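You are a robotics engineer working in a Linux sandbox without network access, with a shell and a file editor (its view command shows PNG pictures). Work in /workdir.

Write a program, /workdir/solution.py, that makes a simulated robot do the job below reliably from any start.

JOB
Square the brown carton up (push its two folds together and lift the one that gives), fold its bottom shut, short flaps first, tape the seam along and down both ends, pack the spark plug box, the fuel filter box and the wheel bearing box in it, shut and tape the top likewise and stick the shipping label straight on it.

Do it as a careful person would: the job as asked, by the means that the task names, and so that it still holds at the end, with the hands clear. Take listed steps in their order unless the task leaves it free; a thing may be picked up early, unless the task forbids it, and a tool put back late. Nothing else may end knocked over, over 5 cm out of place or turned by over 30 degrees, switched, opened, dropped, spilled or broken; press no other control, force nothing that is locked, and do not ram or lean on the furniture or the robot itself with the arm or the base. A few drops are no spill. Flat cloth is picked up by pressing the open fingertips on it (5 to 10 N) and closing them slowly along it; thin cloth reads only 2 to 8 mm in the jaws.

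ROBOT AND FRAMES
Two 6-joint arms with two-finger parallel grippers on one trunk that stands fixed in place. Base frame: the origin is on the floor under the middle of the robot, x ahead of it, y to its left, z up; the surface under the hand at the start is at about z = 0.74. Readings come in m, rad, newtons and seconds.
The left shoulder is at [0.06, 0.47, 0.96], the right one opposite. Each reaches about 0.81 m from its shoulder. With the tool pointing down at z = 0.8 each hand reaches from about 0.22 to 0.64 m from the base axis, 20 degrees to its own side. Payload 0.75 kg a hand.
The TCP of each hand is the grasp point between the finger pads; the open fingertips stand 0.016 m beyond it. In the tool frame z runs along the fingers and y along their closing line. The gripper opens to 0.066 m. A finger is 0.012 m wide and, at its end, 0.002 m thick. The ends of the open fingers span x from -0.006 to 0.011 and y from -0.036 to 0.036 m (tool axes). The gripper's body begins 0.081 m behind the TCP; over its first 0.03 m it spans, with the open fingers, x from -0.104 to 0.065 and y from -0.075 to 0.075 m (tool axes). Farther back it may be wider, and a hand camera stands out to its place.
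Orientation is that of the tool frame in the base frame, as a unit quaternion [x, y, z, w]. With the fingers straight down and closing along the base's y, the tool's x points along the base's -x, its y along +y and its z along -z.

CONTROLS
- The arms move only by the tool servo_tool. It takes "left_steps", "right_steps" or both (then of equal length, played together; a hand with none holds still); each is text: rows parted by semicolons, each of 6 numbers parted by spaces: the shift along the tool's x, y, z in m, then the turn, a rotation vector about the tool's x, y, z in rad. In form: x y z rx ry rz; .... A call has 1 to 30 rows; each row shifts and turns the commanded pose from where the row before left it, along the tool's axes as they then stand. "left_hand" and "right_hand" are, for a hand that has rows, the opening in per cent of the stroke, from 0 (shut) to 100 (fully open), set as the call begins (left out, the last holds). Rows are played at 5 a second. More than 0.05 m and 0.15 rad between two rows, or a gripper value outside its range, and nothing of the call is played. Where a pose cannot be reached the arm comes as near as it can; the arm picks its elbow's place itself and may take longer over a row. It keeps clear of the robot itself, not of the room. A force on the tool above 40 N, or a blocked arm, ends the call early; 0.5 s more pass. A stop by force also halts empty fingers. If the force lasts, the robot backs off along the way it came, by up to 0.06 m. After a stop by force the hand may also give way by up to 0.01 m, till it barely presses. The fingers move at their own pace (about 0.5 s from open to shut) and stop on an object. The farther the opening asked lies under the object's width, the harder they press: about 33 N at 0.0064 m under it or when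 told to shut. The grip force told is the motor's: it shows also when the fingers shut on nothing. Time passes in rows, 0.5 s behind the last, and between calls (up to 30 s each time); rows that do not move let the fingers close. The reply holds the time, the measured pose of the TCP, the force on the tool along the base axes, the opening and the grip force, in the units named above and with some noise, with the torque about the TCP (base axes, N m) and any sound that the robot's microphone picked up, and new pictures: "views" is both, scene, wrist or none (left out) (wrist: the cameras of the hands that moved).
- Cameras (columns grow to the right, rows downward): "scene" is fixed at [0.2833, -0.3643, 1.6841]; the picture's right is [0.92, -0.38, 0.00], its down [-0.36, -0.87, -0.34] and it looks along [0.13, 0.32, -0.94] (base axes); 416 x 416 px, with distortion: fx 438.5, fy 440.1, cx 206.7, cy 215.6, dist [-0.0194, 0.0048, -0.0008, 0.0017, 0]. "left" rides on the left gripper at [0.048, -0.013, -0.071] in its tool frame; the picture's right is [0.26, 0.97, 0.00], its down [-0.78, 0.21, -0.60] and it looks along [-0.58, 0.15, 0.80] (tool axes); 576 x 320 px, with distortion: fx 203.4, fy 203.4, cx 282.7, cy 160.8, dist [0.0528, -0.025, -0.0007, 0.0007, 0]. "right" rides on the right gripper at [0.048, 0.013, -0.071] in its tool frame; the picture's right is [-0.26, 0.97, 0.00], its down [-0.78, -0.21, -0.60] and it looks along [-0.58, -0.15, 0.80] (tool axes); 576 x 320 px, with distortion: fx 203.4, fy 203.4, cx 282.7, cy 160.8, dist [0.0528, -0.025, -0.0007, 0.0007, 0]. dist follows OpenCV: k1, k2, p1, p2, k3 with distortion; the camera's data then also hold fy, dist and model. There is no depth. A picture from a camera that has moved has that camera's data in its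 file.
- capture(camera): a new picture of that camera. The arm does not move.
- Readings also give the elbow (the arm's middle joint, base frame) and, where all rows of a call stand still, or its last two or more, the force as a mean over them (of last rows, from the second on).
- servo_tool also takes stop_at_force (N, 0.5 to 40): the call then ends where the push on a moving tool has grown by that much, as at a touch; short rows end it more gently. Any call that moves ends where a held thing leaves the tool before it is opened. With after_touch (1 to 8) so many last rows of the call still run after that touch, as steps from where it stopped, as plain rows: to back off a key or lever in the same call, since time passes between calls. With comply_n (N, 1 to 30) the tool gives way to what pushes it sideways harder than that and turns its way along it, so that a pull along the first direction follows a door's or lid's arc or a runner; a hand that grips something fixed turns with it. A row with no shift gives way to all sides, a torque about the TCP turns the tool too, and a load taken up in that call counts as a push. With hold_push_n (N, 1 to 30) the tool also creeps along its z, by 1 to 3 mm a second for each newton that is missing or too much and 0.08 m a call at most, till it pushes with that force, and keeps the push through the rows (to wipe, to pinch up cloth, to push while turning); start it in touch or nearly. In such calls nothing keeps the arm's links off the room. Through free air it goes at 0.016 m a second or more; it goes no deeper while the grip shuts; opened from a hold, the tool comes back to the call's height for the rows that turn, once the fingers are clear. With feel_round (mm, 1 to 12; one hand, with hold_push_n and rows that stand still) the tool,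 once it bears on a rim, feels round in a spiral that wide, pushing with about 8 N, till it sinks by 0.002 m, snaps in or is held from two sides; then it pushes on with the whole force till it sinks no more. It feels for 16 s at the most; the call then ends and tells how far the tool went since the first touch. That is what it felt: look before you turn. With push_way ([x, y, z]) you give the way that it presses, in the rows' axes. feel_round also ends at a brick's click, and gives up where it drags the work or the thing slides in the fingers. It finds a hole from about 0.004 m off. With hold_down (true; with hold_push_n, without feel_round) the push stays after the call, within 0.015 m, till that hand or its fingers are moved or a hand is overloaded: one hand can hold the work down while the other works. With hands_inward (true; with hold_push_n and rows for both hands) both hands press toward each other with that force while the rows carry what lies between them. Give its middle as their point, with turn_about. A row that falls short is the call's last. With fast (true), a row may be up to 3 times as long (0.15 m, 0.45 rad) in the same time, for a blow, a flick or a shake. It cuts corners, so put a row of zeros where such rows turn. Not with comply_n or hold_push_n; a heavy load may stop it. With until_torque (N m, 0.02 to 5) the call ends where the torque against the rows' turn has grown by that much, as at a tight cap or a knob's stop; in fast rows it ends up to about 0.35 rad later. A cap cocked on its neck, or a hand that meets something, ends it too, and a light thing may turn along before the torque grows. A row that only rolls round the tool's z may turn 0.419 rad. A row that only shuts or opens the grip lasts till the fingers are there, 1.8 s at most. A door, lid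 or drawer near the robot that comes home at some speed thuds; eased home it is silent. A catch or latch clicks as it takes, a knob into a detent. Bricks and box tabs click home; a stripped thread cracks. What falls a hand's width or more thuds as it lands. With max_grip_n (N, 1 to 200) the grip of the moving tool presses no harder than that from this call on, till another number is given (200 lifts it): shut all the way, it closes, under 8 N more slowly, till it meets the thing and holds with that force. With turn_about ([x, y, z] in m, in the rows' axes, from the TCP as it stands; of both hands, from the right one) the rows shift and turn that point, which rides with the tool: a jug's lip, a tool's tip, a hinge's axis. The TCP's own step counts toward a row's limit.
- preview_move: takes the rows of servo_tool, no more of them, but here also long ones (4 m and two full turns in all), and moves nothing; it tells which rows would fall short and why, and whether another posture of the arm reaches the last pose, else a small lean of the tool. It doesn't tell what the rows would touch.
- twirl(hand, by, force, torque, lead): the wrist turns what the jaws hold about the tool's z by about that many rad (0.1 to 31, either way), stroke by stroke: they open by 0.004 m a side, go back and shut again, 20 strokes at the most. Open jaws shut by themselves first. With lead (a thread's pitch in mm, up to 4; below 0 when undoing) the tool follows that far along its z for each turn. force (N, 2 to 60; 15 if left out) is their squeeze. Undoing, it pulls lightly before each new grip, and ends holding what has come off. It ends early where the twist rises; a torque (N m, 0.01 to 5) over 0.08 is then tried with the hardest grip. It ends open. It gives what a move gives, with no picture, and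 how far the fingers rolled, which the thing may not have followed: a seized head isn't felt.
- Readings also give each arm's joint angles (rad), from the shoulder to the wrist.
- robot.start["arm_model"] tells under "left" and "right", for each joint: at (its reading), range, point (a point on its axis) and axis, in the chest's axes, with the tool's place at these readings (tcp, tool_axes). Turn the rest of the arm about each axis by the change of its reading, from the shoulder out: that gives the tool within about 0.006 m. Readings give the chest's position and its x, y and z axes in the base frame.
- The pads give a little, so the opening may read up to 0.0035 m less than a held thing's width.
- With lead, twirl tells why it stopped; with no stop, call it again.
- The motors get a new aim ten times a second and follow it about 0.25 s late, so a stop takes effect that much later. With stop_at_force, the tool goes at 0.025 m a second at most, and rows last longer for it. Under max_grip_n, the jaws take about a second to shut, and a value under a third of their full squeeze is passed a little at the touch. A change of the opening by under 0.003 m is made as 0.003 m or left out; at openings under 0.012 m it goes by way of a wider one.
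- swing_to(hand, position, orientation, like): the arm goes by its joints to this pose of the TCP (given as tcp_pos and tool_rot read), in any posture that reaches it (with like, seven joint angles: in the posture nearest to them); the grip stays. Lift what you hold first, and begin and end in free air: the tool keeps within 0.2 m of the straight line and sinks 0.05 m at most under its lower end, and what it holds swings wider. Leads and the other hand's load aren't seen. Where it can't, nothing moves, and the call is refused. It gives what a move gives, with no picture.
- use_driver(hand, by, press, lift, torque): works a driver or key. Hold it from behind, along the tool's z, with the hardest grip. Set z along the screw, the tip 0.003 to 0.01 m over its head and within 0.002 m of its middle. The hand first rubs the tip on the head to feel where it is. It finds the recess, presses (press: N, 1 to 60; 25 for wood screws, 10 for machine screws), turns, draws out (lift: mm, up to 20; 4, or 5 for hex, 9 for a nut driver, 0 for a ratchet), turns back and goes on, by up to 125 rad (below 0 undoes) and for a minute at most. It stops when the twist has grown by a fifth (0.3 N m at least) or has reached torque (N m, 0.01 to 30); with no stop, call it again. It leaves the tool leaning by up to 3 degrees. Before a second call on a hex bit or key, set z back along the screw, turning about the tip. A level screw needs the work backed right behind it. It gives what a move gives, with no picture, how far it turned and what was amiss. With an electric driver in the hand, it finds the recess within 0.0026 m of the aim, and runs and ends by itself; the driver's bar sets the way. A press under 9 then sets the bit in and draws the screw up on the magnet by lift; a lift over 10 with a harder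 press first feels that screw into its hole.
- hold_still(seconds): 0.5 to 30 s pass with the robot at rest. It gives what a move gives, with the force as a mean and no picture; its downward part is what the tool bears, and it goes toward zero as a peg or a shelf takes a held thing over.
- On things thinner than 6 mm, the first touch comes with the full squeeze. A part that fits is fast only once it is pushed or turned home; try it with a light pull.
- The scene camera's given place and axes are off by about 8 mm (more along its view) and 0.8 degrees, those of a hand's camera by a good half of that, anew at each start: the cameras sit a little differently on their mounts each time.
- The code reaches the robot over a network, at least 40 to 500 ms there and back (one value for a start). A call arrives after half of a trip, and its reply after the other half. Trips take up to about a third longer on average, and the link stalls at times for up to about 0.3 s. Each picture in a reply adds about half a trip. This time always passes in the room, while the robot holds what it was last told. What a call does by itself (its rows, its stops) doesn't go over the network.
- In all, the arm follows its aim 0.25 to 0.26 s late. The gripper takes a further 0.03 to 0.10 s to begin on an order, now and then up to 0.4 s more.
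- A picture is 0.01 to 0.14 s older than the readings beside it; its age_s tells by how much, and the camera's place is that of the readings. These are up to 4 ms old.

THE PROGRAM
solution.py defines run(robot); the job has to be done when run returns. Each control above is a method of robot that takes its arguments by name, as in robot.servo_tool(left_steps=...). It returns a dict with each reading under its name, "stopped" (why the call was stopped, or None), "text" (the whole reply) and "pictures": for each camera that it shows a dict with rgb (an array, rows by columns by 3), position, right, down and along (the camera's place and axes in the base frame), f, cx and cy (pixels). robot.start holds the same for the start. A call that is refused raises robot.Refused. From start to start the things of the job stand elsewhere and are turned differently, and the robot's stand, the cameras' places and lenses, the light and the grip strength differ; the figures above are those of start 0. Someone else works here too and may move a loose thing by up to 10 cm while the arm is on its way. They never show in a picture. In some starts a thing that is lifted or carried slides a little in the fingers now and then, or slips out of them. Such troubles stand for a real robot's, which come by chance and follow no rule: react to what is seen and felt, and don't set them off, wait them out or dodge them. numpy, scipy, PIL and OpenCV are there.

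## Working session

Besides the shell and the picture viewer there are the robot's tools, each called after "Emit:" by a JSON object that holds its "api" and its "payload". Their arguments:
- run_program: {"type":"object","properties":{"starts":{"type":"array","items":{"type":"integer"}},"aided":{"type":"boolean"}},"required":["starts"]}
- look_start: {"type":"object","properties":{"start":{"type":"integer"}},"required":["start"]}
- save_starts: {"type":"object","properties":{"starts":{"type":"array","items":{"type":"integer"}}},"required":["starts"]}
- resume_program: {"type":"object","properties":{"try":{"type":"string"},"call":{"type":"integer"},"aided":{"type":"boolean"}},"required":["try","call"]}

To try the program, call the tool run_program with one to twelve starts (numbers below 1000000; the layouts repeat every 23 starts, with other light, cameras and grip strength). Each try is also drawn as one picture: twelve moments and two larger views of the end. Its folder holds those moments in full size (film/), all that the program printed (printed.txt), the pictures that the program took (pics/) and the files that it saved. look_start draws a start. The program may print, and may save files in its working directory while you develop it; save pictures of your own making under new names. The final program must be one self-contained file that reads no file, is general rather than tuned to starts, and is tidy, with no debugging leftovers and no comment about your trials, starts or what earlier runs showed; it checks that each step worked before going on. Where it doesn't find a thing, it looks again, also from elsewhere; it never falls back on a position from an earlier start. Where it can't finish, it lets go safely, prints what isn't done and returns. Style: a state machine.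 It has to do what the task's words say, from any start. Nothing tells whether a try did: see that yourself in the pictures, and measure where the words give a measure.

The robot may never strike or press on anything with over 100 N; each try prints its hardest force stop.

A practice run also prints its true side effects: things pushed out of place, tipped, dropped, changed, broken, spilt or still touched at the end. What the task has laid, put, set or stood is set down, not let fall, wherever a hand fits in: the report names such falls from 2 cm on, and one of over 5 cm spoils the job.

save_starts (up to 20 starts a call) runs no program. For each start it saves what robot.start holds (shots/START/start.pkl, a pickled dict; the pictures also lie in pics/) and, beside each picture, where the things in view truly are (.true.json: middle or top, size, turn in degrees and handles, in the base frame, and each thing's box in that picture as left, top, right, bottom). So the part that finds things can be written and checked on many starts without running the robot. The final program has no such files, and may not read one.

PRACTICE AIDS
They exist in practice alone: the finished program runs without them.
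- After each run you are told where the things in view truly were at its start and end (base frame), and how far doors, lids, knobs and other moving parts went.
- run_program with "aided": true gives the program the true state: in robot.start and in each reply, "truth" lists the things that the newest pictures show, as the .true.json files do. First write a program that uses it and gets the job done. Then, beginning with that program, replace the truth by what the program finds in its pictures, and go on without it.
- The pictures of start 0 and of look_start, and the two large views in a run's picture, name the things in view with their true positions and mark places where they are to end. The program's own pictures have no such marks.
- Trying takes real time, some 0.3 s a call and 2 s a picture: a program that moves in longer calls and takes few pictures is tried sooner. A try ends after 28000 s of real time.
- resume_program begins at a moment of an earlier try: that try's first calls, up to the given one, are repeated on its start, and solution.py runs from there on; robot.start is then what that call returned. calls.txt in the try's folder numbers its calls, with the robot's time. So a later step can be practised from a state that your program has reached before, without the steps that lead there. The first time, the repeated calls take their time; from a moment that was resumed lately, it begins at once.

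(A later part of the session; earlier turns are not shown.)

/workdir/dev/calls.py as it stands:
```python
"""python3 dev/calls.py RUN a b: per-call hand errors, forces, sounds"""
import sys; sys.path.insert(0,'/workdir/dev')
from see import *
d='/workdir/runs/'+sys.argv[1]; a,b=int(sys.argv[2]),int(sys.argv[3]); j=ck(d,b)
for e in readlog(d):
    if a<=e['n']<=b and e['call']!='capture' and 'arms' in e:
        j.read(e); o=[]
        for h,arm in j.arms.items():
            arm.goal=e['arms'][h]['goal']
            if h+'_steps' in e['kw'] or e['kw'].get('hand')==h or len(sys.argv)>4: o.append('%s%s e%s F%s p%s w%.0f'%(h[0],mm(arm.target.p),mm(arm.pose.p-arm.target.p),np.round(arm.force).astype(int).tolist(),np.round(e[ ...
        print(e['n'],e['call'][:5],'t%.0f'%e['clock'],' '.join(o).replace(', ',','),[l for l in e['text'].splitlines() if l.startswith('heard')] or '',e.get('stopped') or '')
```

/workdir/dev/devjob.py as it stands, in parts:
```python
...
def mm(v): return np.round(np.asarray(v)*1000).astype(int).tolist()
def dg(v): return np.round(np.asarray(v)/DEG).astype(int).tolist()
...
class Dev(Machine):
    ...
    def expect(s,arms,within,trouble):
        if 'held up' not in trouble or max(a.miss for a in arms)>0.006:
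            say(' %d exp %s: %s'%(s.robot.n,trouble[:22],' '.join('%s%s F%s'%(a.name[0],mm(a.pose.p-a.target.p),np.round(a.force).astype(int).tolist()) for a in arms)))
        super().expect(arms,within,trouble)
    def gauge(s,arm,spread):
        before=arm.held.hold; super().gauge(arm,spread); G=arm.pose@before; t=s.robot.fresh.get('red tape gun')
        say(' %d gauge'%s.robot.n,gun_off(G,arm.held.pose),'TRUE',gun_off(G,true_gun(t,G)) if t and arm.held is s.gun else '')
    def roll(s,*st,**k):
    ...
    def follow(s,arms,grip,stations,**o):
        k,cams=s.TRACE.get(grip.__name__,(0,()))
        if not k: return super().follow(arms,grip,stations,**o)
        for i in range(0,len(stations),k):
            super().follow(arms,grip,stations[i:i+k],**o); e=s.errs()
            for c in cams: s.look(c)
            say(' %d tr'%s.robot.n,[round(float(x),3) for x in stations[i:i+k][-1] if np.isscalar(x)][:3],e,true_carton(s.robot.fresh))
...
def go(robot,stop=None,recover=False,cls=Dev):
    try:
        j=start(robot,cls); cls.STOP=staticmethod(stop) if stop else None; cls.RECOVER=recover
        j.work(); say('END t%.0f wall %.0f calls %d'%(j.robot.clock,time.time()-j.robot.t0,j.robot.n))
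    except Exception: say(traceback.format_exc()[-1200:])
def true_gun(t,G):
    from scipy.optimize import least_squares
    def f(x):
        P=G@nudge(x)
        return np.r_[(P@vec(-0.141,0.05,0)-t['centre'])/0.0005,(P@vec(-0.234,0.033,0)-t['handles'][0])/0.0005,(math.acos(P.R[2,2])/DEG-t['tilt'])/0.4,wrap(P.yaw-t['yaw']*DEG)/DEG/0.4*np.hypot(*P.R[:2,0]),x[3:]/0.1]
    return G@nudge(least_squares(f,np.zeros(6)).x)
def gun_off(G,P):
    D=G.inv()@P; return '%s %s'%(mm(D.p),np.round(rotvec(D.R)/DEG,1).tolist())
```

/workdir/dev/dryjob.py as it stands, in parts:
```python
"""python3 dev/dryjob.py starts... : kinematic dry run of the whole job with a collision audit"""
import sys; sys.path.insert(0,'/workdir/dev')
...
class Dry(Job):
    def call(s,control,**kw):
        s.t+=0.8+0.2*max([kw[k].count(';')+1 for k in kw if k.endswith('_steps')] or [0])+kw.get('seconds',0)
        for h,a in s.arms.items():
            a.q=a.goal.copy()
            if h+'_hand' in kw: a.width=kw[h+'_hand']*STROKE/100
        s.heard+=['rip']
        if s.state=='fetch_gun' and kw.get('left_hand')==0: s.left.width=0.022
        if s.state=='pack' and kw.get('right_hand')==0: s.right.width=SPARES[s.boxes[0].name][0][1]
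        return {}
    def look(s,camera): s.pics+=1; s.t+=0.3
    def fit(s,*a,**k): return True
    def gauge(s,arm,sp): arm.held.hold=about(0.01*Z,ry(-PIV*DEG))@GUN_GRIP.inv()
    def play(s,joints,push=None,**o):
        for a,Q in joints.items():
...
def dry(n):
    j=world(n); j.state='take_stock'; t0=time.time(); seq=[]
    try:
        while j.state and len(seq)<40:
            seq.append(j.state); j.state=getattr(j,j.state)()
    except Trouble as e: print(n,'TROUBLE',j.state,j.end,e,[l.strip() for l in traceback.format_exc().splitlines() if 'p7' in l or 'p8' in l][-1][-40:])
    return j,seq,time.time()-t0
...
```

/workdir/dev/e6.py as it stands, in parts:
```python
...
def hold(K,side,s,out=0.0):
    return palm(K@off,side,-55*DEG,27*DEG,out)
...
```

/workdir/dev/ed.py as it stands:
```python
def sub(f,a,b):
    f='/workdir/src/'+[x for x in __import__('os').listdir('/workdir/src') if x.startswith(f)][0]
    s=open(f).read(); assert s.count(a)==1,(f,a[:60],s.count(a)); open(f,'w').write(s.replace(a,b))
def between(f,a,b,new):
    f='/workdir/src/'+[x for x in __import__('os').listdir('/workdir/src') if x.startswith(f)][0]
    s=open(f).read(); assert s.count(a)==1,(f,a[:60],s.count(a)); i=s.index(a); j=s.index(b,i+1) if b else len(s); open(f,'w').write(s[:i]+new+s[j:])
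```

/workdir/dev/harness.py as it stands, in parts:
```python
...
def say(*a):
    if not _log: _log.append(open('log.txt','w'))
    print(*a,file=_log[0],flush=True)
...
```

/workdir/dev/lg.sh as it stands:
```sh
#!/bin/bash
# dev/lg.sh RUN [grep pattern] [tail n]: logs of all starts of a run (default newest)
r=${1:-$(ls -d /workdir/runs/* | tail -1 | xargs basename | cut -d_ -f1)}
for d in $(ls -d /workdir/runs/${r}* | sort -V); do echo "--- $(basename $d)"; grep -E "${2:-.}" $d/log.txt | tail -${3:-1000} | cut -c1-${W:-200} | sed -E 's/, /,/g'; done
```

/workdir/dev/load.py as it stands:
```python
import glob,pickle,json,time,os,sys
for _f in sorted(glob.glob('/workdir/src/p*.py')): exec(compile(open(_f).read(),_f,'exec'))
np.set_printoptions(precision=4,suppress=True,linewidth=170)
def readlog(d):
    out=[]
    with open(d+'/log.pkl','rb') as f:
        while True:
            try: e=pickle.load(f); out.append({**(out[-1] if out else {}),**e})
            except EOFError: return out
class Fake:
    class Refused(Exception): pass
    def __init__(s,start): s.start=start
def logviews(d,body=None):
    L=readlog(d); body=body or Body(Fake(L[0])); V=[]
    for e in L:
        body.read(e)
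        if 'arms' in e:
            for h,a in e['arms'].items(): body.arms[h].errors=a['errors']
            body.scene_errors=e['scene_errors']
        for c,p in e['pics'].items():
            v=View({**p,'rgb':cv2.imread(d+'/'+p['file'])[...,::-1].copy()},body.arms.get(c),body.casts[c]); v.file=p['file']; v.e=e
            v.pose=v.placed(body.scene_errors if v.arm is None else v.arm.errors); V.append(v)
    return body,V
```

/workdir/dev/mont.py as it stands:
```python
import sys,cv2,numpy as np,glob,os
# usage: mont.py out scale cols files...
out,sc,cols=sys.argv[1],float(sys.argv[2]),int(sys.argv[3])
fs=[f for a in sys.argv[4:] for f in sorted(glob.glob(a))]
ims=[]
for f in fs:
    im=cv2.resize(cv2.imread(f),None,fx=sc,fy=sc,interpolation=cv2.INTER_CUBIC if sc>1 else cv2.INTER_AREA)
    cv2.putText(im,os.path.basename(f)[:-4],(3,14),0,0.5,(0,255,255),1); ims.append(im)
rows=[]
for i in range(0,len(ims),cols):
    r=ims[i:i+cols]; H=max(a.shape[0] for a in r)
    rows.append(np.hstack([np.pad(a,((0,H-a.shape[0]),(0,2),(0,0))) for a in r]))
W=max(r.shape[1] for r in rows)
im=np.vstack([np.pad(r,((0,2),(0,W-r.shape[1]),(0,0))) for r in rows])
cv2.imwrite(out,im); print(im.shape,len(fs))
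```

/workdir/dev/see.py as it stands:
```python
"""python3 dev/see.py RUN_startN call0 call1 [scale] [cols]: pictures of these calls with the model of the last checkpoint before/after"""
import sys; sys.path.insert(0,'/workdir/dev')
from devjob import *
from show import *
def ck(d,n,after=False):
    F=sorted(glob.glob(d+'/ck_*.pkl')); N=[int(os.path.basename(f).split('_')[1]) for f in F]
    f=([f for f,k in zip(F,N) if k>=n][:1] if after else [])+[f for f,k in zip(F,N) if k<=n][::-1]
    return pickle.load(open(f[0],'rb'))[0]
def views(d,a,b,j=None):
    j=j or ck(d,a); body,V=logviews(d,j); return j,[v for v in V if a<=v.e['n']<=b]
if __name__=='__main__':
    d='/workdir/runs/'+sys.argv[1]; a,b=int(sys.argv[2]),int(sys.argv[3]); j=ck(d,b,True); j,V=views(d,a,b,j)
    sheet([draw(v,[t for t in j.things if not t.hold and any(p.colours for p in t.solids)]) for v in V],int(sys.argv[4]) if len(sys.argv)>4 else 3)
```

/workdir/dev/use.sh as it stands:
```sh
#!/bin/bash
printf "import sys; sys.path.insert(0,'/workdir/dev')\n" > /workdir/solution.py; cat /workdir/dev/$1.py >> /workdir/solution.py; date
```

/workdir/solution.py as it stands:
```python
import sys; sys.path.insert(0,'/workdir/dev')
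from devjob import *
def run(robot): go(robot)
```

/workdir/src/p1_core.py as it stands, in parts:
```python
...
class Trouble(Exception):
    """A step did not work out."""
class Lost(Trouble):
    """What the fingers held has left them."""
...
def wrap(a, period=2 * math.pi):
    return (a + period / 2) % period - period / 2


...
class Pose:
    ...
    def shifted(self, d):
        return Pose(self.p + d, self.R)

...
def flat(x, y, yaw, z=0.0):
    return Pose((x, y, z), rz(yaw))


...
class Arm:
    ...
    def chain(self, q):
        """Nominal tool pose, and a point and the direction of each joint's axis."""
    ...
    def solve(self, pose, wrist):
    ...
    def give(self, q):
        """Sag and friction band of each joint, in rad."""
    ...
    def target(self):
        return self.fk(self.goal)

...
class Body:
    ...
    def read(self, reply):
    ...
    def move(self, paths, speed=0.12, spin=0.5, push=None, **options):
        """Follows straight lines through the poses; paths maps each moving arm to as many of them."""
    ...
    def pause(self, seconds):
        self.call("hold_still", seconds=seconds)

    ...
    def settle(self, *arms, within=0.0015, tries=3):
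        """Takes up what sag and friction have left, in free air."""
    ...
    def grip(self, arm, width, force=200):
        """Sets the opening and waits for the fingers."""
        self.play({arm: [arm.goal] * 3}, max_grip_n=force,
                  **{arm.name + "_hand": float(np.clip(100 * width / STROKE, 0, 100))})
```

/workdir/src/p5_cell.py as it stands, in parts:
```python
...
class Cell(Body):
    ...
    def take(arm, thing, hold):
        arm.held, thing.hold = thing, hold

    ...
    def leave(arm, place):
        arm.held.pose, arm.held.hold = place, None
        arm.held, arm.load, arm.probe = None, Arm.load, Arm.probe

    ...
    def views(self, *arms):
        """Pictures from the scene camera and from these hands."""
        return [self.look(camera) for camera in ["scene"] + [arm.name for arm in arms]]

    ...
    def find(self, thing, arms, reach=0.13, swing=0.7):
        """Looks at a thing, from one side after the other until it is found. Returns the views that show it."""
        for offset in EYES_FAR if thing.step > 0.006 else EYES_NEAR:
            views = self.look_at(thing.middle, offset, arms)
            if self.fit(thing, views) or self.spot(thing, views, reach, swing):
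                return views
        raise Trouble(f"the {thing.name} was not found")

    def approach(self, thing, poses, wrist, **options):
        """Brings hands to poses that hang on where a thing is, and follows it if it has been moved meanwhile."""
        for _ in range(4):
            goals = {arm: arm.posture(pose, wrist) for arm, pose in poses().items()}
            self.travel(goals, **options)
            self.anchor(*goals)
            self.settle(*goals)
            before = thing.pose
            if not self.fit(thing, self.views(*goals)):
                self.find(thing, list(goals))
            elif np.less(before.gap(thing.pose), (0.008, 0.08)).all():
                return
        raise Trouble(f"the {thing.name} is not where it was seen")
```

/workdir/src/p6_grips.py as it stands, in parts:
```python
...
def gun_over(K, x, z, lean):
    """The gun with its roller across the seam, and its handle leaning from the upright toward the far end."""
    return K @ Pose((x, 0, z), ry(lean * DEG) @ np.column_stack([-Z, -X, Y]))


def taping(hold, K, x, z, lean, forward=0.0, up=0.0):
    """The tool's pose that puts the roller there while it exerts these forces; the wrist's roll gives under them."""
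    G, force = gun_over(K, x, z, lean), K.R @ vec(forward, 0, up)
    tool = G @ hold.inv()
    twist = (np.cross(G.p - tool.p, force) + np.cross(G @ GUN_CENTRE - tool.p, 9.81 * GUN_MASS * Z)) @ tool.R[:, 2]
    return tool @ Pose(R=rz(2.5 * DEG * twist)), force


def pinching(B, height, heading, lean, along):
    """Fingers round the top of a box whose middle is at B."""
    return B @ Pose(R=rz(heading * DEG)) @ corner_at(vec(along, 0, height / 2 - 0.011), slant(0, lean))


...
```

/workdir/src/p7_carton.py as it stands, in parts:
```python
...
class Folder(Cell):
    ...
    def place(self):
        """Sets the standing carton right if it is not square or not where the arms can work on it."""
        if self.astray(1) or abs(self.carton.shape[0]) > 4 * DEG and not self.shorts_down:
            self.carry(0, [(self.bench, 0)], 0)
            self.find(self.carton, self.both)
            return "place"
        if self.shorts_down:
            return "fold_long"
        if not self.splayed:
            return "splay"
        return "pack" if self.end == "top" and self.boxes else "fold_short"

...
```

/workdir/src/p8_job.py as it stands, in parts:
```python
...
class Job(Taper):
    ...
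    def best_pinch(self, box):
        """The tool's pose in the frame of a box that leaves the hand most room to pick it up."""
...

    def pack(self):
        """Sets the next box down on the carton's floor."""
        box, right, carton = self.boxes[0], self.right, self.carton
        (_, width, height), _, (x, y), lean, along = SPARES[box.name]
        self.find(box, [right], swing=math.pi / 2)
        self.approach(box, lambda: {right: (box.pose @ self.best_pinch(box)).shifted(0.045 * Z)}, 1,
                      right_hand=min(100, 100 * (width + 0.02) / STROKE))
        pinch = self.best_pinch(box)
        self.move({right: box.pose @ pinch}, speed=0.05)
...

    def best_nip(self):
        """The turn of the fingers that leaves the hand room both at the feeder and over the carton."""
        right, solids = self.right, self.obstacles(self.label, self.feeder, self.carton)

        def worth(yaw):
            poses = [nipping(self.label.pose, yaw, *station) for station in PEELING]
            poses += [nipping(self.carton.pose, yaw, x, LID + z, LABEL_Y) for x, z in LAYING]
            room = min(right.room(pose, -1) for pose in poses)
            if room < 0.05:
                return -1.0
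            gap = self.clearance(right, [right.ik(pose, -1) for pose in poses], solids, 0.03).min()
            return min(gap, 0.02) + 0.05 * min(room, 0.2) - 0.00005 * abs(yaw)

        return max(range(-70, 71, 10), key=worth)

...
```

```bash
cd /workdir/dev; python3 - <<'E'
from ed import *
between('p8','    def pack(self):','    def best_nip(self):','''    def holds(self, box):
        return abs(self.right.width - SPARES[box.name][0][1]) < 0.006

    def fetch_box(self):
        box, right = self.boxes[0], self.right
        (_, width, height), _, _, lean, along = SPARES[box.name]
        self.find(box, [right], swing=math.pi / 2)
        self.approach(box, lambda: {right: (box.pose @ self.best_pinch(box)).shifted(0.045 * Z)}, 1,
                      right_hand=min(100, 100 * (width + 0.02) / STROKE))
        self.move({right: box.pose @ self.best_pinch(box)}, speed=0.05)
        self.settle(right)
        self.grip(right, 0, 12)
        self.pause(0.7)
        if not self.holds(box):
            raise Trouble(f"the {box.name} is not in the fingers")
        self.take(right, box, pinching(Pose(), height, 0, lean, along).inv())
        self.move({right: right.target.shifted(0.04 * Z)}, speed=0.05)
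        return "pack"

    def pack(self):
        """Sets the box in the fingers down on the carton's floor."""
        box, right, carton = self.boxes[0], self.right, self.carton
        (_, _, height), _, (x, y), lean, along = SPARES[box.name]
        pinch = pinching(Pose(), height, 0, lean, along)

        def over():
            return carton.pose @ Pose((x / 2 - 0.02, y / 2 - 0.01, 0.11 + height / 2)) @ pinch

        self.approach(carton, lambda: {right: over()}, 1, watch=[self.left])
        self.gauge(right, (0.006, 0.001, 0.004, 0.02, 0.15, 0.02))
        spot = carton.pose @ Pose((x, y, FLOOR + height / 2 + 0.002))
        lowest = (spot @ pinch @ box.hold @ box.cloud)[:, 2].min()
        down = (spot @ pinch).shifted((spot.p[2] - height / 2 - lowest) * Z)
        self.move({right: [down.shifted(up * Z) for up in (0.09, 0.02)]}, speed=0.07)
        self.settle(right)
        self.move({right: down}, speed=0.03)
        if not self.holds(box):
            raise Lost(f"the {box.name} has left the fingers")
        self.leave(right, spot)
        self.grip(right, right.width + 0.009, 12)
        self.move({right: [down.shifted(0.09 * Z), over()]}, speed=0.08)
        self.boxes.pop(0)
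        if not self.fit(carton, self.views(*self.both)):
            self.find(carton, self.both)
        return "place"

''')
sub('p7','return "pack" if self.end','return "fetch_box" if self.end')
sub('p5','def approach(self, thing, poses, wrist, **options):','def approach(self, thing, poses, wrist, watch=(), **options):')
sub('p5','''if not self.fit(thing, self.views(*goals)):
                self.find(thing, list(goals))''','''if not self.fit(thing, self.views(*goals, *watch)):
                self.find(thing, watch or list(goals))''')
sub('p5','''follows it if it has been moved meanwhile."""''','''follows it if it has been moved meanwhile.

        The cameras of the hands that watch are used as well.
        """''')
s=open('dryjob.py').read()
s=s.replace("s.state=='pack' and kw","s.state=='fetch_box' and kw").replace("def gauge(s,arm,sp): arm.held.hold=","def gauge(s,arm,sp):\n        if arm is s.left: arm.held.hold=").replace('len(seq)<40','len(seq)<60')
open('dryjob.py','w').write(s)
s=open('devjob.py').read()
s=s.replace("""        say(' %d gauge'%s.robot.n,gun_off(G,arm.held.pose),'TRUE',gun_off(G,true_gun(t,G)) if t and arm.held is s.gun else '')""",
"""        if arm.held is s.gun: tr=gun_off(G,true_gun(t,G)) if t else ''
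        else:
            t=[v for k,v in s.robot.fresh.items() if k.endswith(arm.held.name)]
            tr='%s yaw%.0f tilt%.0f'%(mm(G.inv()@vec(*t[0]['centre'])),wrap(t[0]['yaw']*DEG-G.yaw,math.pi/2)/DEG,t[0]['tilt']) if t else ''
        say(' %d gauge'%s.robot.n,gun_off(G,arm.held.pose),dg(arm.held.shape),'TRUE',tr)""")
s=s.replace("        if 'held up' not in trouble or max(a.miss for a in arms)>0.006:","        if max(a.miss for a in arms)>0.55*within:")
open('devjob.py','w').write(s)
E
python3 dryjob.py 0 | head -1; cd ..; dev/use.sh f7
```

```text
0: t736 p122 d0 nip0; 
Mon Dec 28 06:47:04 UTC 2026
```

Emit:
{"api": "resume_program", "payload": {"try": "094_start0", "call": 253, "aided": true}}

```text
start 0: the program ran to its end; ended at 712 s after 241 calls; force stops 0; side effects: pk gun is still touched; pk carton back top is still touched; pk carton front top is still touched; picture: runs/095_start0/film.png
truly, at the start (base frame, m): spark plug box middle [0.336, -0.331, 0.759], turned -89.0 degrees; brown carton inside top [0.417, 0.081, 0.818], turned -82.0 degrees; fuel filter box middle [0.412, -0.354, 0.763], turned -89.0 degrees; wheel bearing box middle [0.414, -0.244, 0.758], turned -89.0 degrees; shipping label middle [0.541, -0.316, 0.821], turned -89.0 degrees; brown carton left bottom flap middle [0.372, 0.11, 0.748], turned to 0.0 degrees (shut 90.0, open 0.0); brown carton front bottom flap middle [0.373, 0.075, 0.742], turned to 0.0 degrees (shut 90.0, open 0.0); spares board middle [0.46, -0.298, 0.743], turned -89.0 degrees; label feeder middle [0.567, -0.316, 0.783], turned -89.0 degrees; brown carton left wall middle [0.456, 0.121, 0.748], turned to 2.0 degrees (shut 90.0, open 0.0); brown carton back bottom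 flap middle [0.393, -0.074, 0.751], turned to 0.0 degrees (shut 90.0, open 0.0); brown carton back wall middle [0.481, -0.062, 0.751], turned to 178.0 degrees (shut 90.0, open 0.0); brown carton left top flap middle [0.541, 0.132, 0.748], turned to 0.0 degrees (shut 90.0, open 0.0); brown carton front top flap middle [0.549, 0.098, 0.742], turned to 0.0 degrees (shut 90.0, open 0.0); brown carton back top flap middle [0.569, -0.05, 0.751], turned to 0.0 degrees (shut 90.0, open 0.0); red tape gun middle [0.501, 0.325, 0.775], turned 0.0 degrees
truly, at the end (base frame, m): brown carton middle [0.369, 0.041, 0.792], turned 43.0 degrees; shipping label middle [0.541, -0.316, 0.821], turned -89.0 degrees; brown carton back top flap middle [0.453, -0.038, 0.843], turned to 90.3 degrees (shut 90.0, open 0.0); brown carton front top flap middle [0.396, 0.013, 0.843], turned to 90.3 degrees (shut 90.0, open 0.0); brown carton right top flap middle [0.479, 0.037, 0.839], turned to 90.0 degrees (shut 90.0, open 0.0); red tape gun middle [0.248, -0.197, 0.868], turned 38.0 degrees; brown carton left top flap middle [0.37, -0.062, 0.839], turned to 90.0 degrees (shut 90.0, open 0.0); brown carton back wall middle [0.48, -0.066, 0.792], turned to 92.5 degrees (shut 90.0, open 0.0); brown carton left wall middle [0.343, -0.09, 0.792], turned to 87.5 degrees (shut 90.0, open 0.0); spares board middle [0.46, -0.298, 0.743], turned -89.0 degrees; carton leaflet middle [0.77, -0.011, 0.873], turned -84.0 degrees; label feeder middle [0.567, -0.316, 0.783], turned -89.0 degrees; tape gun board middle [0.503, 0.324, 0.743], turned -90.0 degrees
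truly, parts that move: brown carton left bottom flap turns from 90 (shut) to 0 (open) degrees: 0 at the start, 0 to 90 on the way, 89.9 at the end; brown carton front bottom flap turns from 90 (shut) to 0 (open) degrees: 0 at the start, 0 to 90.2 on the way, 90 at the end; brown carton left wall turns from 90 (shut) to 0 (open) degrees: 2 at the start, 2 to 87.6 on the way, 87.5 at the end; brown carton back bottom flap turns from 90 (shut) to 0 (open) degrees: 0 at the start, 0 to 90.3 on the way, 90.1 at the end; brown carton back wall turns from 90 (shut) to 0 (open) degrees: 178 at the start, 92.4 to 178 on the way, 92.5 at the end; brown carton left top flap turns from 90 (shut) to 0 (open) degrees: 0 at the start, 0 to 152.5 on the way, 90 at the end; brown carton front top flap turns from 90 (shut) to 0 (open) degrees: 0 at the start, -116.4 to 90.3 on the way, 90.3 at the end; brown carton back top flap turns from 90 (shut) to 0 (open) degrees: 0 at the start, -114.4 to 90.3 on the way, 90.3 at the end
```

```bash
cd /workdir; W=150 dev/lg.sh 095 | grep -v "^==" | tail -48; python3 dev/calls.py 095_start0 480 492
```

```text
--- 095_start0
RESUMED (np.float64(0.0),'094_start0','ck_253_stand_up.pkl')
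 262 fit carton ok v3 0.65/407 d4,0.9 [428,25,850] h-0.9 [3,0,0,0,0] TRUE [428,24,853] h-0.4 s1.9 Bb90 Fb90 rise-88/0
 274 fit carton ok v3 0.70/599 d2,0.3 [343,22,792] h24.7 [1,-1,2,2,0] TRUE [344,22,792] h23.7 s2.2 Bb90 Fb90 Lb90
 281 fit carton ok v3 0.60/370 d1,0.0 [343,22,792] h24.7 [1,-1,3,1,0] TRUE [344,22,792] h23.7 s2.2 Bb90 Fb90 Lb90 Rb90
 293 fit carton ok v3 0.70/636 d3,0.7 [343,19,792] h24.0 [1,-1,2,-63,-62] TRUE [343,20,792] h23.4 s2.2 Bb90 Bt-64 Fb90 Ft-65 Lb90
 297 fit spark  ok v2 0.61/90 d2,1.7 [339,-330,759] h-90.0 TRUE [336,-331,759] y-89
 301 fit spark  ok v2 0.98/65 d1,1.4 [337,-329,759] h-88.6 TRUE [336,-331,759] y-89
 312 fit carton ok v3 0.67/495 d1,0.4 [342,19,792] h24.4 [2,0,1,-63,-63] TRUE [343,20,792] h23.4 s2.2 Bb90 Bt-64 Fb90 Ft-65 Lb90
 314 gauge [3,0,-1] [0.1,-0.5,1.1] [] TRUE [0,-1,1] yaw1 tilt1
 321 fit carton ok v3 0.68/528 d0,0.2 [342,19,792] h24.6 [1,0,1,-63,-63] TRUE [343,20,792] h23.5 s2.1 Bb90 Bt-64 Fb90 Ft-65 Lb90
 325 fit fuel f ok v2 0.82/83 d1,0.4 [413,-353,763] h-87.4 TRUE [412,-354,763] y-89
 331 fit fuel f ok v2 0.88/64 d1,1.2 [413,-354,763] h-88.6 TRUE [412,-354,763] y-89
 343 fit carton ok v3 0.65/474 d0,0.1 [342,18,792] h24.4 [1,0,1,-64,-63] TRUE [343,20,792] h23.5 s2.1 Bb90 Bt-64 Fb90 Ft-65 Lb90
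 345 gauge [2,0,-2] [-0.1,-0.8,0.0] [] TRUE [-1,-1,1] yaw-1 tilt1
 355 fit carton ok v3 0.69/476 d3,0.8 [343,16,792] h25.2 [2,0,1,-63,-63] TRUE [344,16,792] h24.0 s2.4 Bb90 Bt-64 Fb90 Ft-65 Lb90
 359 fit wheel  ok v2 1.00/38 d1,0.2 [416,-243,758] h91.7 TRUE [414,-244,758] y-89
 363 fit wheel  ok v2 0.98/59 d0,0.0 [416,-243,758] h91.7 TRUE [414,-244,758] y-89
 372 fit carton ok v3 0.66/468 d0,0.2 [343,16,792] h25.0 [2,0,1,-63,-64] TRUE [344,16,792] h24.0 s2.4 Bb90 Bt-64 Fb90 Ft-65 Lb90
 374 gauge [1,0,2] [-0.2,0.2,-0.2] [] TRUE [-1,-1,4] yaw-0 tilt0
 383 fit carton ok v3 0.68/480 d3,0.2 [345,18,792] h24.8 [2,0,1,-63,-64] TRUE [346,18,792] h24.0 s2.4 Bb90 Bt-64 Fb90 Ft-65 Lb90
 393 fit carton ok v3 0.78/397 d1,0.0 [346,18,792] h24.8 [1,0,0,-66,-63] TRUE [346,18,792] h24.0 s2.4 Bt-64 Fb90 Ft-65 Lb90 Rb90
 398 exp a flap does not give: l[-5,-4,2] F[-7,6,4] r[3,0,3] F[-3,-8,6]
 407 fit carton ok v3 0.76/512 d2,0.2 [344,19,792] h24.7 [2,88,92,-63,-62] TRUE [344,20,792] h24.3 s2.5 Bt-64 Fb90 Ft-65 Lt88 Rb90 Rt89
 416 fit carton ok v3 0.82/524 d1,0.4 [343,18,792] h25.1 [2,89,86,-63,-62] TRUE [344,19,792] h24.6 s2.1 Bb90 Bt-64 Fb90 Ft-65 Lt88 Rb90 Rt89
 425 fit carton ok v2 0.69/344 d2,0.1 [345,17,792] h25.2 [2,90,89,92,91] TRUE [345,18,792] h23.9 s2.3 Bt90 Ft90 Lt90 Rt90
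 431 fit carton ok v3 0.82/530 d1,0.2 [345,18,792] h25.0 [1,93,96,44,45] TRUE [346,18,792] h23.9 s2.8 Bt43 Fb90 Ft42 Lt88 Rb90 Rt89
 440 fit carton ok v3 0.81/328 d4,0.8 [342,15,792] h24.1 [1,91,91,42,51] TRUE [346,18,792] h23.9 s2.8 Bb90 Bt43 Fb90 Ft42 Lt88 Rb90 Rt89
 451 fit carton ok v3 0.84/608 d5,1.5 [424,-13,792] h44.5 [1,92,91,41,46] TRUE [424,-12,792] h43.4 s2.4 Bt43 Fb90 Ft42 Lt88 Rb90 Rt89
 458 fit carton ok v3 0.74/366 d1,0.8 [424,-14,792] h43.8 [2,93,95,42,45] TRUE [424,-12,792] h43.4 s2.4 Bt43 Fb90 Ft42 Lt88 Rb90 Rt89
 470 fit carton ok v2 0.68/370 d0,1.2 [424,-13,792] h44.9 [1,90,90,92,91] TRUE [424,-12,792] h43.6 s2.5 Bt90 Ft90 Lt90 Rt90
 474 fit tape g ok v2 0.68/199 d4,0.6 [642,272,775] h-0.4 TRUE [502,325,775] y-1
 478 fit tape g ok v2 0.62/224 d3,0.3 [642,276,775] h-0.0 TRUE [502,325,775] y-1
 489 gauge [1,3,20] [0.1,-5.2,-0.3] [] TRUE [-3,-1,-1] [0.0,-0.1,0.0]
 490 roll [-0.137,0.01,-40.0] T [-137,-21,17] lean -40 ax [4,-3] r [-2,0,-3]
 491 exp the roller has left it: l[-2,0,-17] F[0,-20,-14]
TROUBLE tape top call 491 the roller has left its way ['p8_job.py",line 49,in tape','p8_job.py",line 37,in roll','p1_core.py",line 469,in expe
TRUE [424,-12,792] h43.6 s2.5 Bt90 Ft90 Lt90 Rt90
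END t711 wall 414 calls 494
480 servo t686 l[452,309,776] e[-1,-1,-1] F[-9,4,2] p[0,0,0] w46  
481 servo t687 l[452,309,776] e[1,-1,1] F[10,-4,-5] p[0,0,0] w46  
482 servo t689 l[452,309,776] e[1,-1,3] F[4,0,0] p[0,0,0] w23  
483 hold_ t690   
484 servo t695 l[449,390,830] e[-1,0,-2] F[-6,-2,0] p[0,0,2] w22  
485 servo t698 l[448,389,930] e[1,1,-2] F[8,4,-10] p[0,0,0] w22  
486 servo t704 l[222,-212,1042] e[4,121,9] F[0,10,-4] p[0,0,0] w22  
487 servo t706 l[222,-212,1042] e[-1,1,0] F[0,16,-3] p[0,0,0] w22  
490 servo t709 l[224,-213,931] e[1,0,0] F[0,-2,0] p[0,0,0] w22  
491 servo t711 l[232,-205,931] e[-2,0,-17] F[0,-20,-14] p[0,0,0] w22  
```

```bash
cd /workdir/dev; cat > t2.py <<'E'
from devjob import *
d='/workdir/runs/'+sys.argv[1]; a,b=int(sys.argv[2]),int(sys.argv[3])
L=readlog(d); arm=Arm('left'); r=Arm('right')
for e in L:
    if a<=e['n']<=b and 'arms' in e:
        arm.errors=e['arms']['left']['errors']; q=np.delete(e['left_joint angles'],2); T=arm.fk(q); G=T@GUN_GRIP.inv()
        t=[t for t in e.get('truth') or [] if t['name']=='red tape gun']; G=true_gun(t[0],G)
        qr=np.delete(e['right_joint angles'],2); _,P,_=r.chain(qr); _,Pl,_=arm.chain(q)
        H=G@vec(-0.294,0.033,0)
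        print(e['n'],'end',mm(H),'roller',mm(G.p),'Lelb',mm(Pl[2]),'Lwr',mm(Pl[3]),'Relb',mm(P[2]),'q',np.round(q/DEG,1),'goal',np.round(e['arms']['left']['goal']/DEG,1),'sent',mm(e['arms']['left']['sent']),'rd',mm(e['left_tcp_pos']),e['right_ft_force'],e['left_wrist_torque'], e['kw'].get('left_steps','')[:200] if e['n']==b else '')
E
python3 t2.py 095_start0 487 491; cd ..;  python3 dev/mont.py v/a.png 1 2 runs/095_start0/p0488_scene.png runs/095_start0/p0489_left.png runs/095_start0/p0492_scene.png runs/095_start0/p0493_left.png
```

```text
487 end [178, -259, 1126] roller [324, -113, 915] Lelb [61, 215, 1129] Lwr [63, -76, 1053] Relb [266, -313, 1123] q [  89.7   45.3   59.3   79.   -49.1 -111.8] goal [  89.6   45.4   59.1   79.1  -48.7 -111.6] sent [211, -209, 1071] rd [212, -209, 1047] [0.2, 0.0, 19.7] [-0.05, 0.06, -0.2] 
488 end [178, -260, 1126] roller [324, -112, 916] Lelb [61, 215, 1129] Lwr [63, -76, 1053] Relb [266, -313, 1123] q [  89.7   45.3   59.3   79.   -49.1 -111.8] goal [  89.6   45.4   59.1   79.1  -48.7 -111.6] sent [211, -209, 1071] rd [212, -209, 1047] [0.2, 0.0, 19.7] [-0.05, 0.06, -0.2] 
489 end [178, -260, 1126] roller [324, -112, 916] Lelb [61, 215, 1129] Lwr [63, -76, 1053] Relb [266, -313, 1123] q [  89.7   45.3   59.3   79.   -49.1 -111.8] goal [  89.6   45.4   59.1   79.1  -48.7 -111.6] sent [211, -209, 1071] rd [212, -209, 1047] [0.2, 0.0, 19.7] [-0.05, 0.06, -0.2] 
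490 end [173, -256, 1013] roller [342, -125, 809] Lelb [67, 189, 1080] Lwr [74, -70, 929] Relb [266, -313, 1123] q [ 88.5  55.6  64.8  58.8 -52.7 -88.8] goal [ 88.5  55.6  65.1  58.1 -52.7 -88.4] sent [215, -212, 955] rd [213, -212, 938] [0.6, 0.6, 19.5] [0.09, 0.29, -0.14] 
491 end [180, -249, 996] roller [347, -115, 792] Lelb [71, 189, 1081] Lwr [81, -60, 914] Relb [266, -313, 1123] q [ 87.8  55.5  68.2  56.4 -53.  -85.6] goal [ 87.6  54.   68.3  56.1 -52.9 -86. ] sent [223, -204, 985] rd [219, -204, 921] [0.0, 0.1, 19.8] [-0.09, 0.34, -0.1] -0.016757 0.018766 0.001916 -0.019097 -0.019320 -0.024641; -0.002521 0.006059 0.000518 -0.004432 -0.004978 -0.005669; 0.001980 0.002142 -0.000002 0.000198 -0.000438 0.000240; 0.001981 0.002143 -0.0000
(836, 996, 3) 4
```

View /workdir/v/a.png

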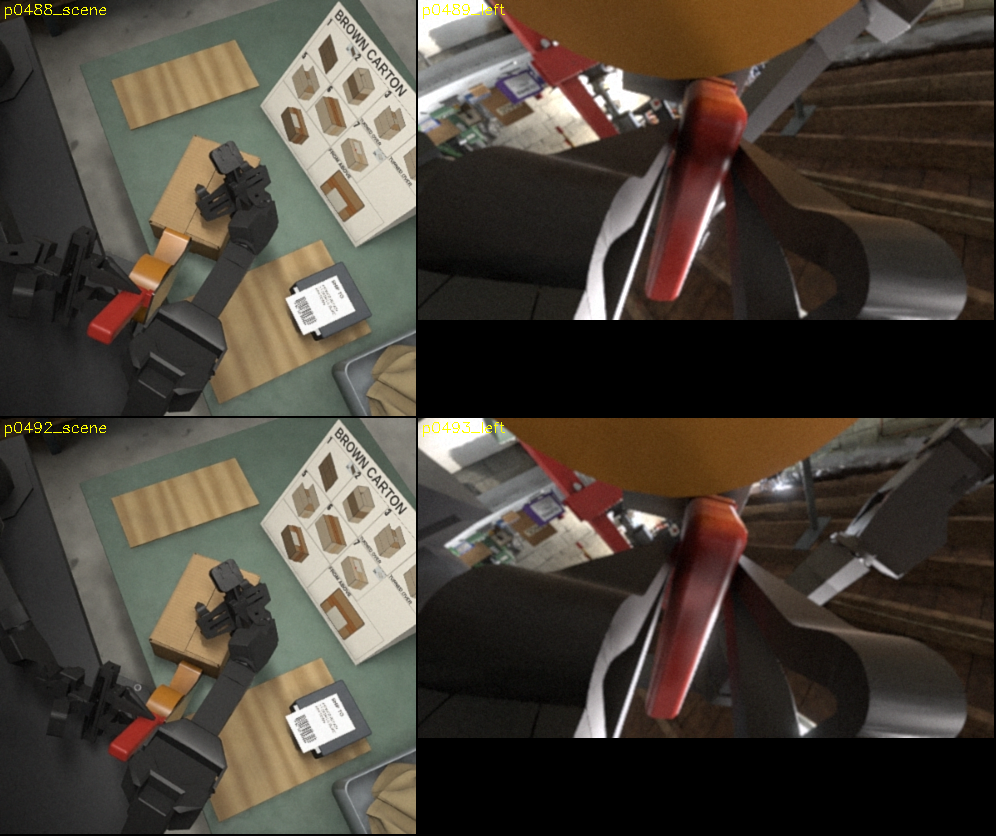

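```bash
cd /workdir/dev; ls -d ../runs/07[0-6]* | tr '\n' ' '; cat > t4.py <<'E'
from devjob import *
def rows(d,a,b,h='left'):
    L=readlog('/workdir/runs/'+d); arm=Arm(h); last=None
    for e in L:
        if 'arms' not in e or h+'_joint angles' not in e: continue
        q=np.delete(e[h+'_joint angles'],2)
        if a<=e['n']<=b and e['call']=='servo_tool' and last is not None and h+'_steps' in e['kw']:
            A=e['arms'][h]; qc=arm.solve(Pose(A['sent'],A['sentR']),1 if q[4]>0 else -1)
            tool,P,ax=arm.chain(q); tau=(np.cross(tool.p-P,vec(*e[h+'_ft_force']))*ax).sum(1)+ax@vec(*e[h+'_wrist_torque'])
            sag,band=arm.give(q); load=sag[1]/DEG/0.205
            if qc is not None: print(e['n'],'q1 %.1f dq %.1f miss %.1f | load %.1f cmd-q+sag %.2f band %.2f tau %.1f || q2 %.1f dq %.1f miss %.1f c %.2f tau %.1f'%(q[1]/DEG,(q-last)[1]/DEG,(q-A['goal'])[1]/DEG,load,(qc-q+sag)[1]/DEG,band[1]/DEG,tau[1],q[2]/DEG,(q-last)[2]/DEG,(q-A['goal'])[2]/DEG,(qc-q+sag)[2]/DEG,tau[2]),np.round(A['push']))
        last=q
rows(sys.argv[1],int(sys.argv[2]),int(sys.argv[3]))
E
python3 t4.py 095_start0 484 491; python3 t4.py 092_start0 195 208
```

```text
../runs/070_start20 ../runs/071_start20 ../runs/072_start20 ../runs/073_start20 ../runs/074_start20 ../runs/075_start20 ../runs/076_start20 484 q1 44.9 dq 15.8 miss 0.2 | load 6.0 cmd-q+sag 0.87 band 1.10 tau 1.0 || q2 115.5 dq 8.8 miss 0.3 c -0.71 tau 2.1 [0. 0. 2.]
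485 q1 25.9 dq -19.0 miss 0.3 | load 5.4 cmd-q+sag -1.57 band 1.05 tau 3.5 || q2 122.5 dq 7.0 miss -0.1 c 0.32 tau -0.7 [0. 0. 0.]
486 q1 19.3 dq -6.6 miss -26.0 | load 6.4 cmd-q+sag 26.41 band 1.13 tau 1.1 || q2 102.8 dq -19.7 miss 43.7 c -44.65 tau 3.3 [0. 0. 0.]
487 q1 45.3 dq 26.0 miss -0.0 | load 8.7 cmd-q+sag 0.87 band 1.29 tau 0.7 || q2 59.3 dq -43.5 miss 0.2 c -1.13 tau 2.6 [0. 0. 0.]
490 q1 55.6 dq 10.3 miss 0.0 | load 8.9 cmd-q+sag 0.85 band 1.30 tau 0.1 || q2 64.8 dq 5.5 miss -0.3 c 0.35 tau -0.2 [0. 0. 0.]
491 q1 55.5 dq -0.1 miss 1.5 | load 8.8 cmd-q+sag -3.26 band 1.30 tau 8.7 || q2 68.2 dq 3.4 miss -0.2 c 0.24 tau 2.4 [0. 0. 0.]
197 q1 19.7 dq 12.4 miss -0.4 | load 6.7 cmd-q+sag 1.02 band 1.15 tau 0.3 || q2 91.1 dq -16.7 miss 0.6 c -1.42 tau 2.8 [0. 0. 0.]
200 q1 30.1 dq 10.4 miss -0.2 | load 7.1 cmd-q+sag 0.82 band 1.18 tau -0.2 || q2 97.6 dq 6.5 miss 0.1 c 0.10 tau -0.5 [0. 0. 0.]
201 q1 29.6 dq -0.5 miss 0.4 | load 7.0 cmd-q+sag -2.13 band 1.17 tau 6.1 || q2 99.2 dq 1.6 miss -0.3 c 0.45 tau 1.4 [0. 0. 0.]
202 q1 29.3 dq -0.3 miss 0.1 | load 7.0 cmd-q+sag -1.75 band 1.17 tau 5.3 || q2 99.8 dq 0.6 miss 0.4 c -0.03 tau 0.7 [4. 3. 0.]
203 q1 24.7 dq -4.6 miss -0.1 | load 6.9 cmd-q+sag -1.65 band 1.16 tau 4.8 || q2 97.9 dq -1.9 miss 0.1 c -0.85 tau 2.8 [4. 3. 1.]
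204 q1 9.6 dq -15.1 miss 0.1 | load 5.7 cmd-q+sag -1.74 band 1.08 tau 5.1 || q2 104.9 dq 7.0 miss 0.2 c -0.00 tau 0.8 [1. 1. 0.]
205 q1 8.3 dq -1.3 miss -0.3 | load 5.6 cmd-q+sag -0.22 band 1.07 tau -0.1 || q2 107.2 dq 2.3 miss 0.5 c 0.40 tau -2.8 [  1.   1. -10.]
206 q1 7.4 dq -0.9 miss -0.5 | load 5.5 cmd-q+sag -0.01 band 1.07 tau -0.5 || q2 108.1 dq 0.9 miss 0.4 c 0.45 tau -3.0 [  1.   1. -10.]
```

```bash
cd /workdir/dev; for r in 070 071 072; do echo $r; python3 t4.py ${r}_start20 455 490 | awk '$9>8.0' | cut -c1-150 | head -14; done
```

```text
070
455 q1 26.8 dq 8.4 miss -0.0 | load 5.9 cmd-q+sag 1.10 band 1.10 tau -1.7 || q2 112.1 dq 1.0 miss 0.3 c 0.23 tau -1.7 [0. 0. 0.]
456 q1 26.9 dq 0.1 miss 0.1 | load 5.9 cmd-q+sag 1.04 band 1.10 tau -3.7 || q2 112.2 dq 0.1 miss 0.3 c 0.18 tau -3.1 [0. 0. 0.]
458 q1 48.1 dq 21.3 miss 0.1 | load 6.5 cmd-q+sag 0.97 band 1.13 tau 0.7 || q2 105.3 dq -6.9 miss 0.0 c -0.53 tau 2.3 [0. 0. 2.]
459 q1 32.5 dq -15.6 miss 0.2 | load 6.1 cmd-q+sag -1.62 band 1.10 tau 3.6 || q2 109.3 dq 4.0 miss 0.1 c 0.30 tau -0.9 [0. 0. 0.]
460 q1 17.4 dq -15.1 miss -17.1 | load 6.1 cmd-q+sag 17.50 band 1.11 tau 1.0 || q2 108.9 dq -0.4 miss 28.2 c -28.97 tau 3.2 [0. 0. 0.]
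461 q1 34.4 dq 17.0 miss -0.1 | load 7.8 cmd-q+sag 0.89 band 1.23 tau 0.3 || q2 81.0 dq -27.9 miss 0.3 c -1.04 tau 2.9 [0. 0. 0.]
463 q1 47.6 dq 13.2 miss -0.1 | load 8.2 cmd-q+sag 0.90 band 1.25 tau 0.2 || q2 82.2 dq 1.2 miss 0.2 c -0.96 tau 2.3 [0. 0. 0.]
465 q1 46.9 dq -0.7 miss 0.5 | load 8.1 cmd-q+sag -2.13 band 1.25 tau 6.9 || q2 84.9 dq 2.7 miss 0.1 c 0.38 tau 1.1 [ 4.  3. -0.]
467 q1 41.5 dq -5.4 miss 0.6 | load 8.0 cmd-q+sag -2.32 band 1.24 tau 6.4 || q2 85.0 dq 0.1 miss 0.1 c 0.24 tau 1.7 [4. 3. 1.]
071
467 q1 46.9 dq -0.8 miss 0.4 | load 8.1 cmd-q+sag -2.04 band 1.25 tau 5.7 || q2 84.5 dq 2.5 miss -0.1 c 0.59 tau 0.1 [ 4.  3. -0.]
469 q1 41.4 dq -5.5 miss 0.6 | load 8.0 cmd-q+sag -2.26 band 1.24 tau 7.3 || q2 85.0 dq 0.5 miss 0.1 c 0.24 tau 1.8 [4. 3. 1.]
471 q1 27.5 dq -13.9 miss 2.4 | load 6.9 cmd-q+sag -2.73 band 1.17 tau 5.8 || q2 99.7 dq 14.7 miss -0.2 c 1.18 tau 0.3 [  1.   1. -11.]
472 q1 26.8 dq -0.7 miss 1.8 | load 6.9 cmd-q+sag -2.06 band 1.16 tau 5.8 || q2 100.3 dq 0.6 miss 0.5 c 0.55 tau 0.4 [  1.   1. -11.]
072
468 q1 41.7 dq -5.8 miss 0.6 | load 8.0 cmd-q+sag -2.33 band 1.24 tau 7.1 || q2 84.8 dq 0.7 miss -0.1 c 0.48 tau 1.5 [4. 3. 1.]
469 q1 27.2 dq -14.5 miss 0.6 | load 7.1 cmd-q+sag -2.18 band 1.17 tau 7.0 || q2 96.1 dq 11.3 miss -0.2 c 0.48 tau 1.7 [0. 0. 0.]
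471 q1 26.2 dq -1.0 miss -0.1 | load 6.9 cmd-q+sag -0.25 band 1.17 tau 0.0 || q2 97.7 dq 1.6 miss -0.0 c 1.01 tau -2.5 [  0.   0. -11.]
472 q1 24.9 dq -1.3 miss 0.0 | load 6.8 cmd-q+sag -0.33 band 1.16 tau 0.4 || q2 100.1 dq 2.4 miss -0.0 c 1.02 tau -2.1 [  1.   1. -11.]
479 q1 18.0 dq -6.7 miss 0.0 | load 6.1 cmd-q+sag -0.42 band 1.11 tau 0.9 || q2 110.1 dq 9.7 miss 0.2 c 0.74 tau -1.7 [  1.   1. -10.]
480 q1 17.8 dq -0.2 miss 0.1 | load 6.2 cmd-q+sag 1.31 band 1.11 tau -2.9 || q2 108.8 dq -1.3 miss -0.1 c -0.28 tau 0.5 [ 1.  1. -6.]
482 q1 29.4 dq 11.6 miss -14.3 | load 7.0 cmd-q+sag 14.94 band 1.17 tau 0.2 || q2 101.0 dq -7.8 miss 9.3 c -9.93 tau 2.6 [ 0.  0. -0.]
483 q1 43.8 dq 14.4 miss 0.1 | load 7.8 cmd-q+sag 0.72 band 1.23 tau -0.6 || q2 91.7 dq -9.3 miss -0.1 c -0.61 tau 1.7 [ 0.  0. -0.]
484 q1 43.8 dq 0.0 miss 0.5 | load 7.8 cmd-q+sag -1.28 band 1.22 tau 4.9 || q2 92.6 dq 0.9 miss 0.1 c 0.40 tau 0.1 [-6. -5.  0.]
485 q1 48.5 dq 4.7 miss 0.1 | load 7.9 cmd-q+sag 0.95 band 1.23 tau -1.4 || q2 90.9 dq -1.7 miss -0.2 c -0.20 tau 0.7 [-6. -5. -1.]
487 q1 37.7 dq -10.8 miss 0.5 | load 7.3 cmd-q+sag -2.06 band 1.19 tau 6.8 || q2 100.0 dq 9.1 miss 0.2 c 0.24 tau 1.8 [-2. -2. -0.]
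488 q1 35.2 dq -2.5 miss 0.7 | load 7.2 cmd-q+sag -2.21 band 1.18 tau 7.1 || q2 102.0 dq 2.0 miss -0.0 c 0.42 tau 1.7 [-2. -2. -0.]
489 q1 32.5 dq -2.7 miss 0.4 | load 7.0 cmd-q+sag -1.95 band 1.17 tau 6.2 || q2 104.2 dq 2.2 miss 0.1 c 0.25 tau 1.2 [-2. -2. -0.]
490 q1 30.4 dq -2.1 miss 0.5 | load 6.9 cmd-q+sag -2.05 band 1.16 tau 5.8 || q2 105.8 dq 1.6 miss -0.2 c 0.59 tau 1.0 [-2. -2. -0.]
```

```bash
cd /workdir/dev; python3 - <<'E'
from devjob import *
for d in ('094_start0','095_start0'):
  L=readlog('/workdir/runs/'+d)
  for h in ('left','right'):
    o=[];last=None
    for e in L:
        f=e.get(h+'_gripper_force',0)
        if last is None or abs(f-last)>2.5: o.append('%d:%.0f(%.0f)'%(e['clock'],f,e[h+'_grip_width']*1000)); last=f
    print(d,h,' '.join(o))
E
python3 t4.py 095_start0 253 480 | awk '$9>6.3 && $5<-1.5 && $7<3 && $7>-3' | cut -c1-75 | head -20;  python3 t4.py 083_start0 1 100 | awk '$9>6.3 && $5<-1.5 && $7<3 && $7>-3' | cut -c1-75 | head
```

```text
094_start0 left 348:0(46) 422:25(0) 606:0(66) 626:33(23) 632:28(22)
094_start0 right 348:0(66) 359:25(0) 451:0(46) 460:9(25) 474:0(34) 491:9(35) 509:0(44) 526:10(48) 542:0(57)
095_start0 left 383:0(66) 424:24(0) 610:0(66) 652:26(0) 670:0(66) 688:33(23)
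095_start0 right 383:26(0) 454:0(46) 461:10(25) 477:0(34) 500:10(35) 521:0(44) 536:10(48) 552:0(57)
265 q1 32.9 dq -2.9 miss 0.4 | load 5.5 cmd-q+sag -1.61 band 1.07 tau 5.4 |
267 q1 32.5 dq -6.4 miss 0.1 | load 5.0 cmd-q+sag -0.97 band 1.03 tau 3.8 |
270 q1 26.6 dq -9.9 miss 0.1 | load 4.5 cmd-q+sag -1.11 band 0.99 tau 3.2 |
271 q1 -29.1 dq -55.7 miss -0.2 | load 1.4 cmd-q+sag -0.57 band 0.78 tau 0.
288 q1 4.1 dq -9.4 miss 0.2 | load 4.8 cmd-q+sag 0.87 band 1.01 tau 0.6 || 
289 q1 -1.5 dq -5.6 miss 0.1 | load 4.5 cmd-q+sag -1.07 band 1.00 tau 2.2 |
290 q1 -15.5 dq -14.0 miss 0.1 | load 3.0 cmd-q+sag -0.94 band 0.89 tau -0.
402 q1 32.2 dq -10.9 miss 0.0 | load 7.6 cmd-q+sag -1.21 band 1.21 tau -0.2
403 q1 29.3 dq -2.9 miss -0.2 | load 7.5 cmd-q+sag -0.97 band 1.20 tau 3.4 
404 q1 -13.7 dq -43.0 miss 0.4 | load 3.1 cmd-q+sag -1.25 band 0.90 tau 0.0
422 q1 -1.0 dq -22.9 miss -0.0 | load 4.5 cmd-q+sag -1.04 band 0.99 tau 1.1
423 q1 -17.0 dq -16.0 miss 0.1 | load 2.8 cmd-q+sag -1.01 band 0.88 tau -0.
443 q1 32.6 dq -3.3 miss 0.2 | load 5.0 cmd-q+sag -1.69 band 1.03 tau 6.6 |
447 q1 29.4 dq -9.4 miss -0.4 | load 5.4 cmd-q+sag -0.85 band 1.06 tau 3.5 
448 q1 -10.2 dq -39.6 miss -0.0 | load 3.5 cmd-q+sag -0.90 band 0.92 tau 2.
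467 q1 11.5 dq -20.2 miss -0.0 | load 5.8 cmd-q+sag -1.07 band 1.09 tau 1.1
468 q1 -1.7 dq -13.2 miss 0.0 | load 4.4 cmd-q+sag -1.02 band 0.99 tau 0.3 
475 q1 20.5 dq -16.3 miss -0.1 | load 5.9 cmd-q+sag -0.97 band 1.09 tau 0.0
4 q1 -35.5 dq -4.0 miss 0.0 | load 0.7 cmd-q+sag -0.73 band 0.73 tau -0.5 |
12 q1 8.6 dq -29.2 miss 0.0 | load 5.2 cmd-q+sag -1.04 band 1.04 tau -0.1 |
16 q1 -7.0 dq -15.3 miss -0.1 | load 3.4 cmd-q+sag -0.80 band 0.91 tau 1.3 
24 q1 -7.7 dq -15.5 miss 0.3 | load 3.1 cmd-q+sag -1.23 band 0.89 tau 0.8 |
32 q1 -6.2 dq -23.4 miss 0.1 | load 3.9 cmd-q+sag -1.07 band 0.95 tau -0.0 
44 q1 -31.3 dq -63.6 miss 0.2 | load 1.5 cmd-q+sag -1.01 band 0.79 tau -0.4
61 q1 30.1 dq -5.2 miss -0.1 | load 6.6 cmd-q+sag -1.28 band 1.14 tau 1.8 |
62 q1 27.2 dq -2.9 miss -0.6 | load 6.8 cmd-q+sag 1.61 band 1.16 tau -1.7 |
63 q1 17.0 dq -10.2 miss -0.6 | load 6.4 cmd-q+sag 1.58 band 1.13 tau -2.3 
64 q1 8.5 dq -8.5 miss 0.0 | load 5.5 cmd-q+sag -1.22 band 1.06 tau 0.5 || 
```

```bash
cd /workdir/dev; cat > f8.py <<'E'
from devjob import *
class E(Dev):
    def tape(s):
        K, left, right = s.carton.pose, s.left, s.right
        way = (GUN_VIA, gun_over(flat(0.36, 0.2, 25 * DEG), 0, K.p[2] + 0.14, -35), gun_over(K, -0.14, 0.12, -38))
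        s.move({left: [pose @ s.gun.hold.inv() for pose in way]})
        s.follow([left], lambda _, *st: taping(s.gun.hold, K, *st), [(-0.145,0.03,-40)], speed=0.06)
        q=left.goal.copy()
        for d in (-1,-1,-1,-1,-1,-1,2,2,-1,-1,-1,-1):
            q=q+d*DEG*np.eye(6)[1]; s.play({left:[q,q]})
        s.look('scene')
def run(robot): go(robot,cls=E)
E
cd ..; dev/use.sh f8; grep "== tape" runs/095_start0/log.txt
```

```text
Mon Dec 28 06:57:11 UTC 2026
== tape top call 485 t698
```

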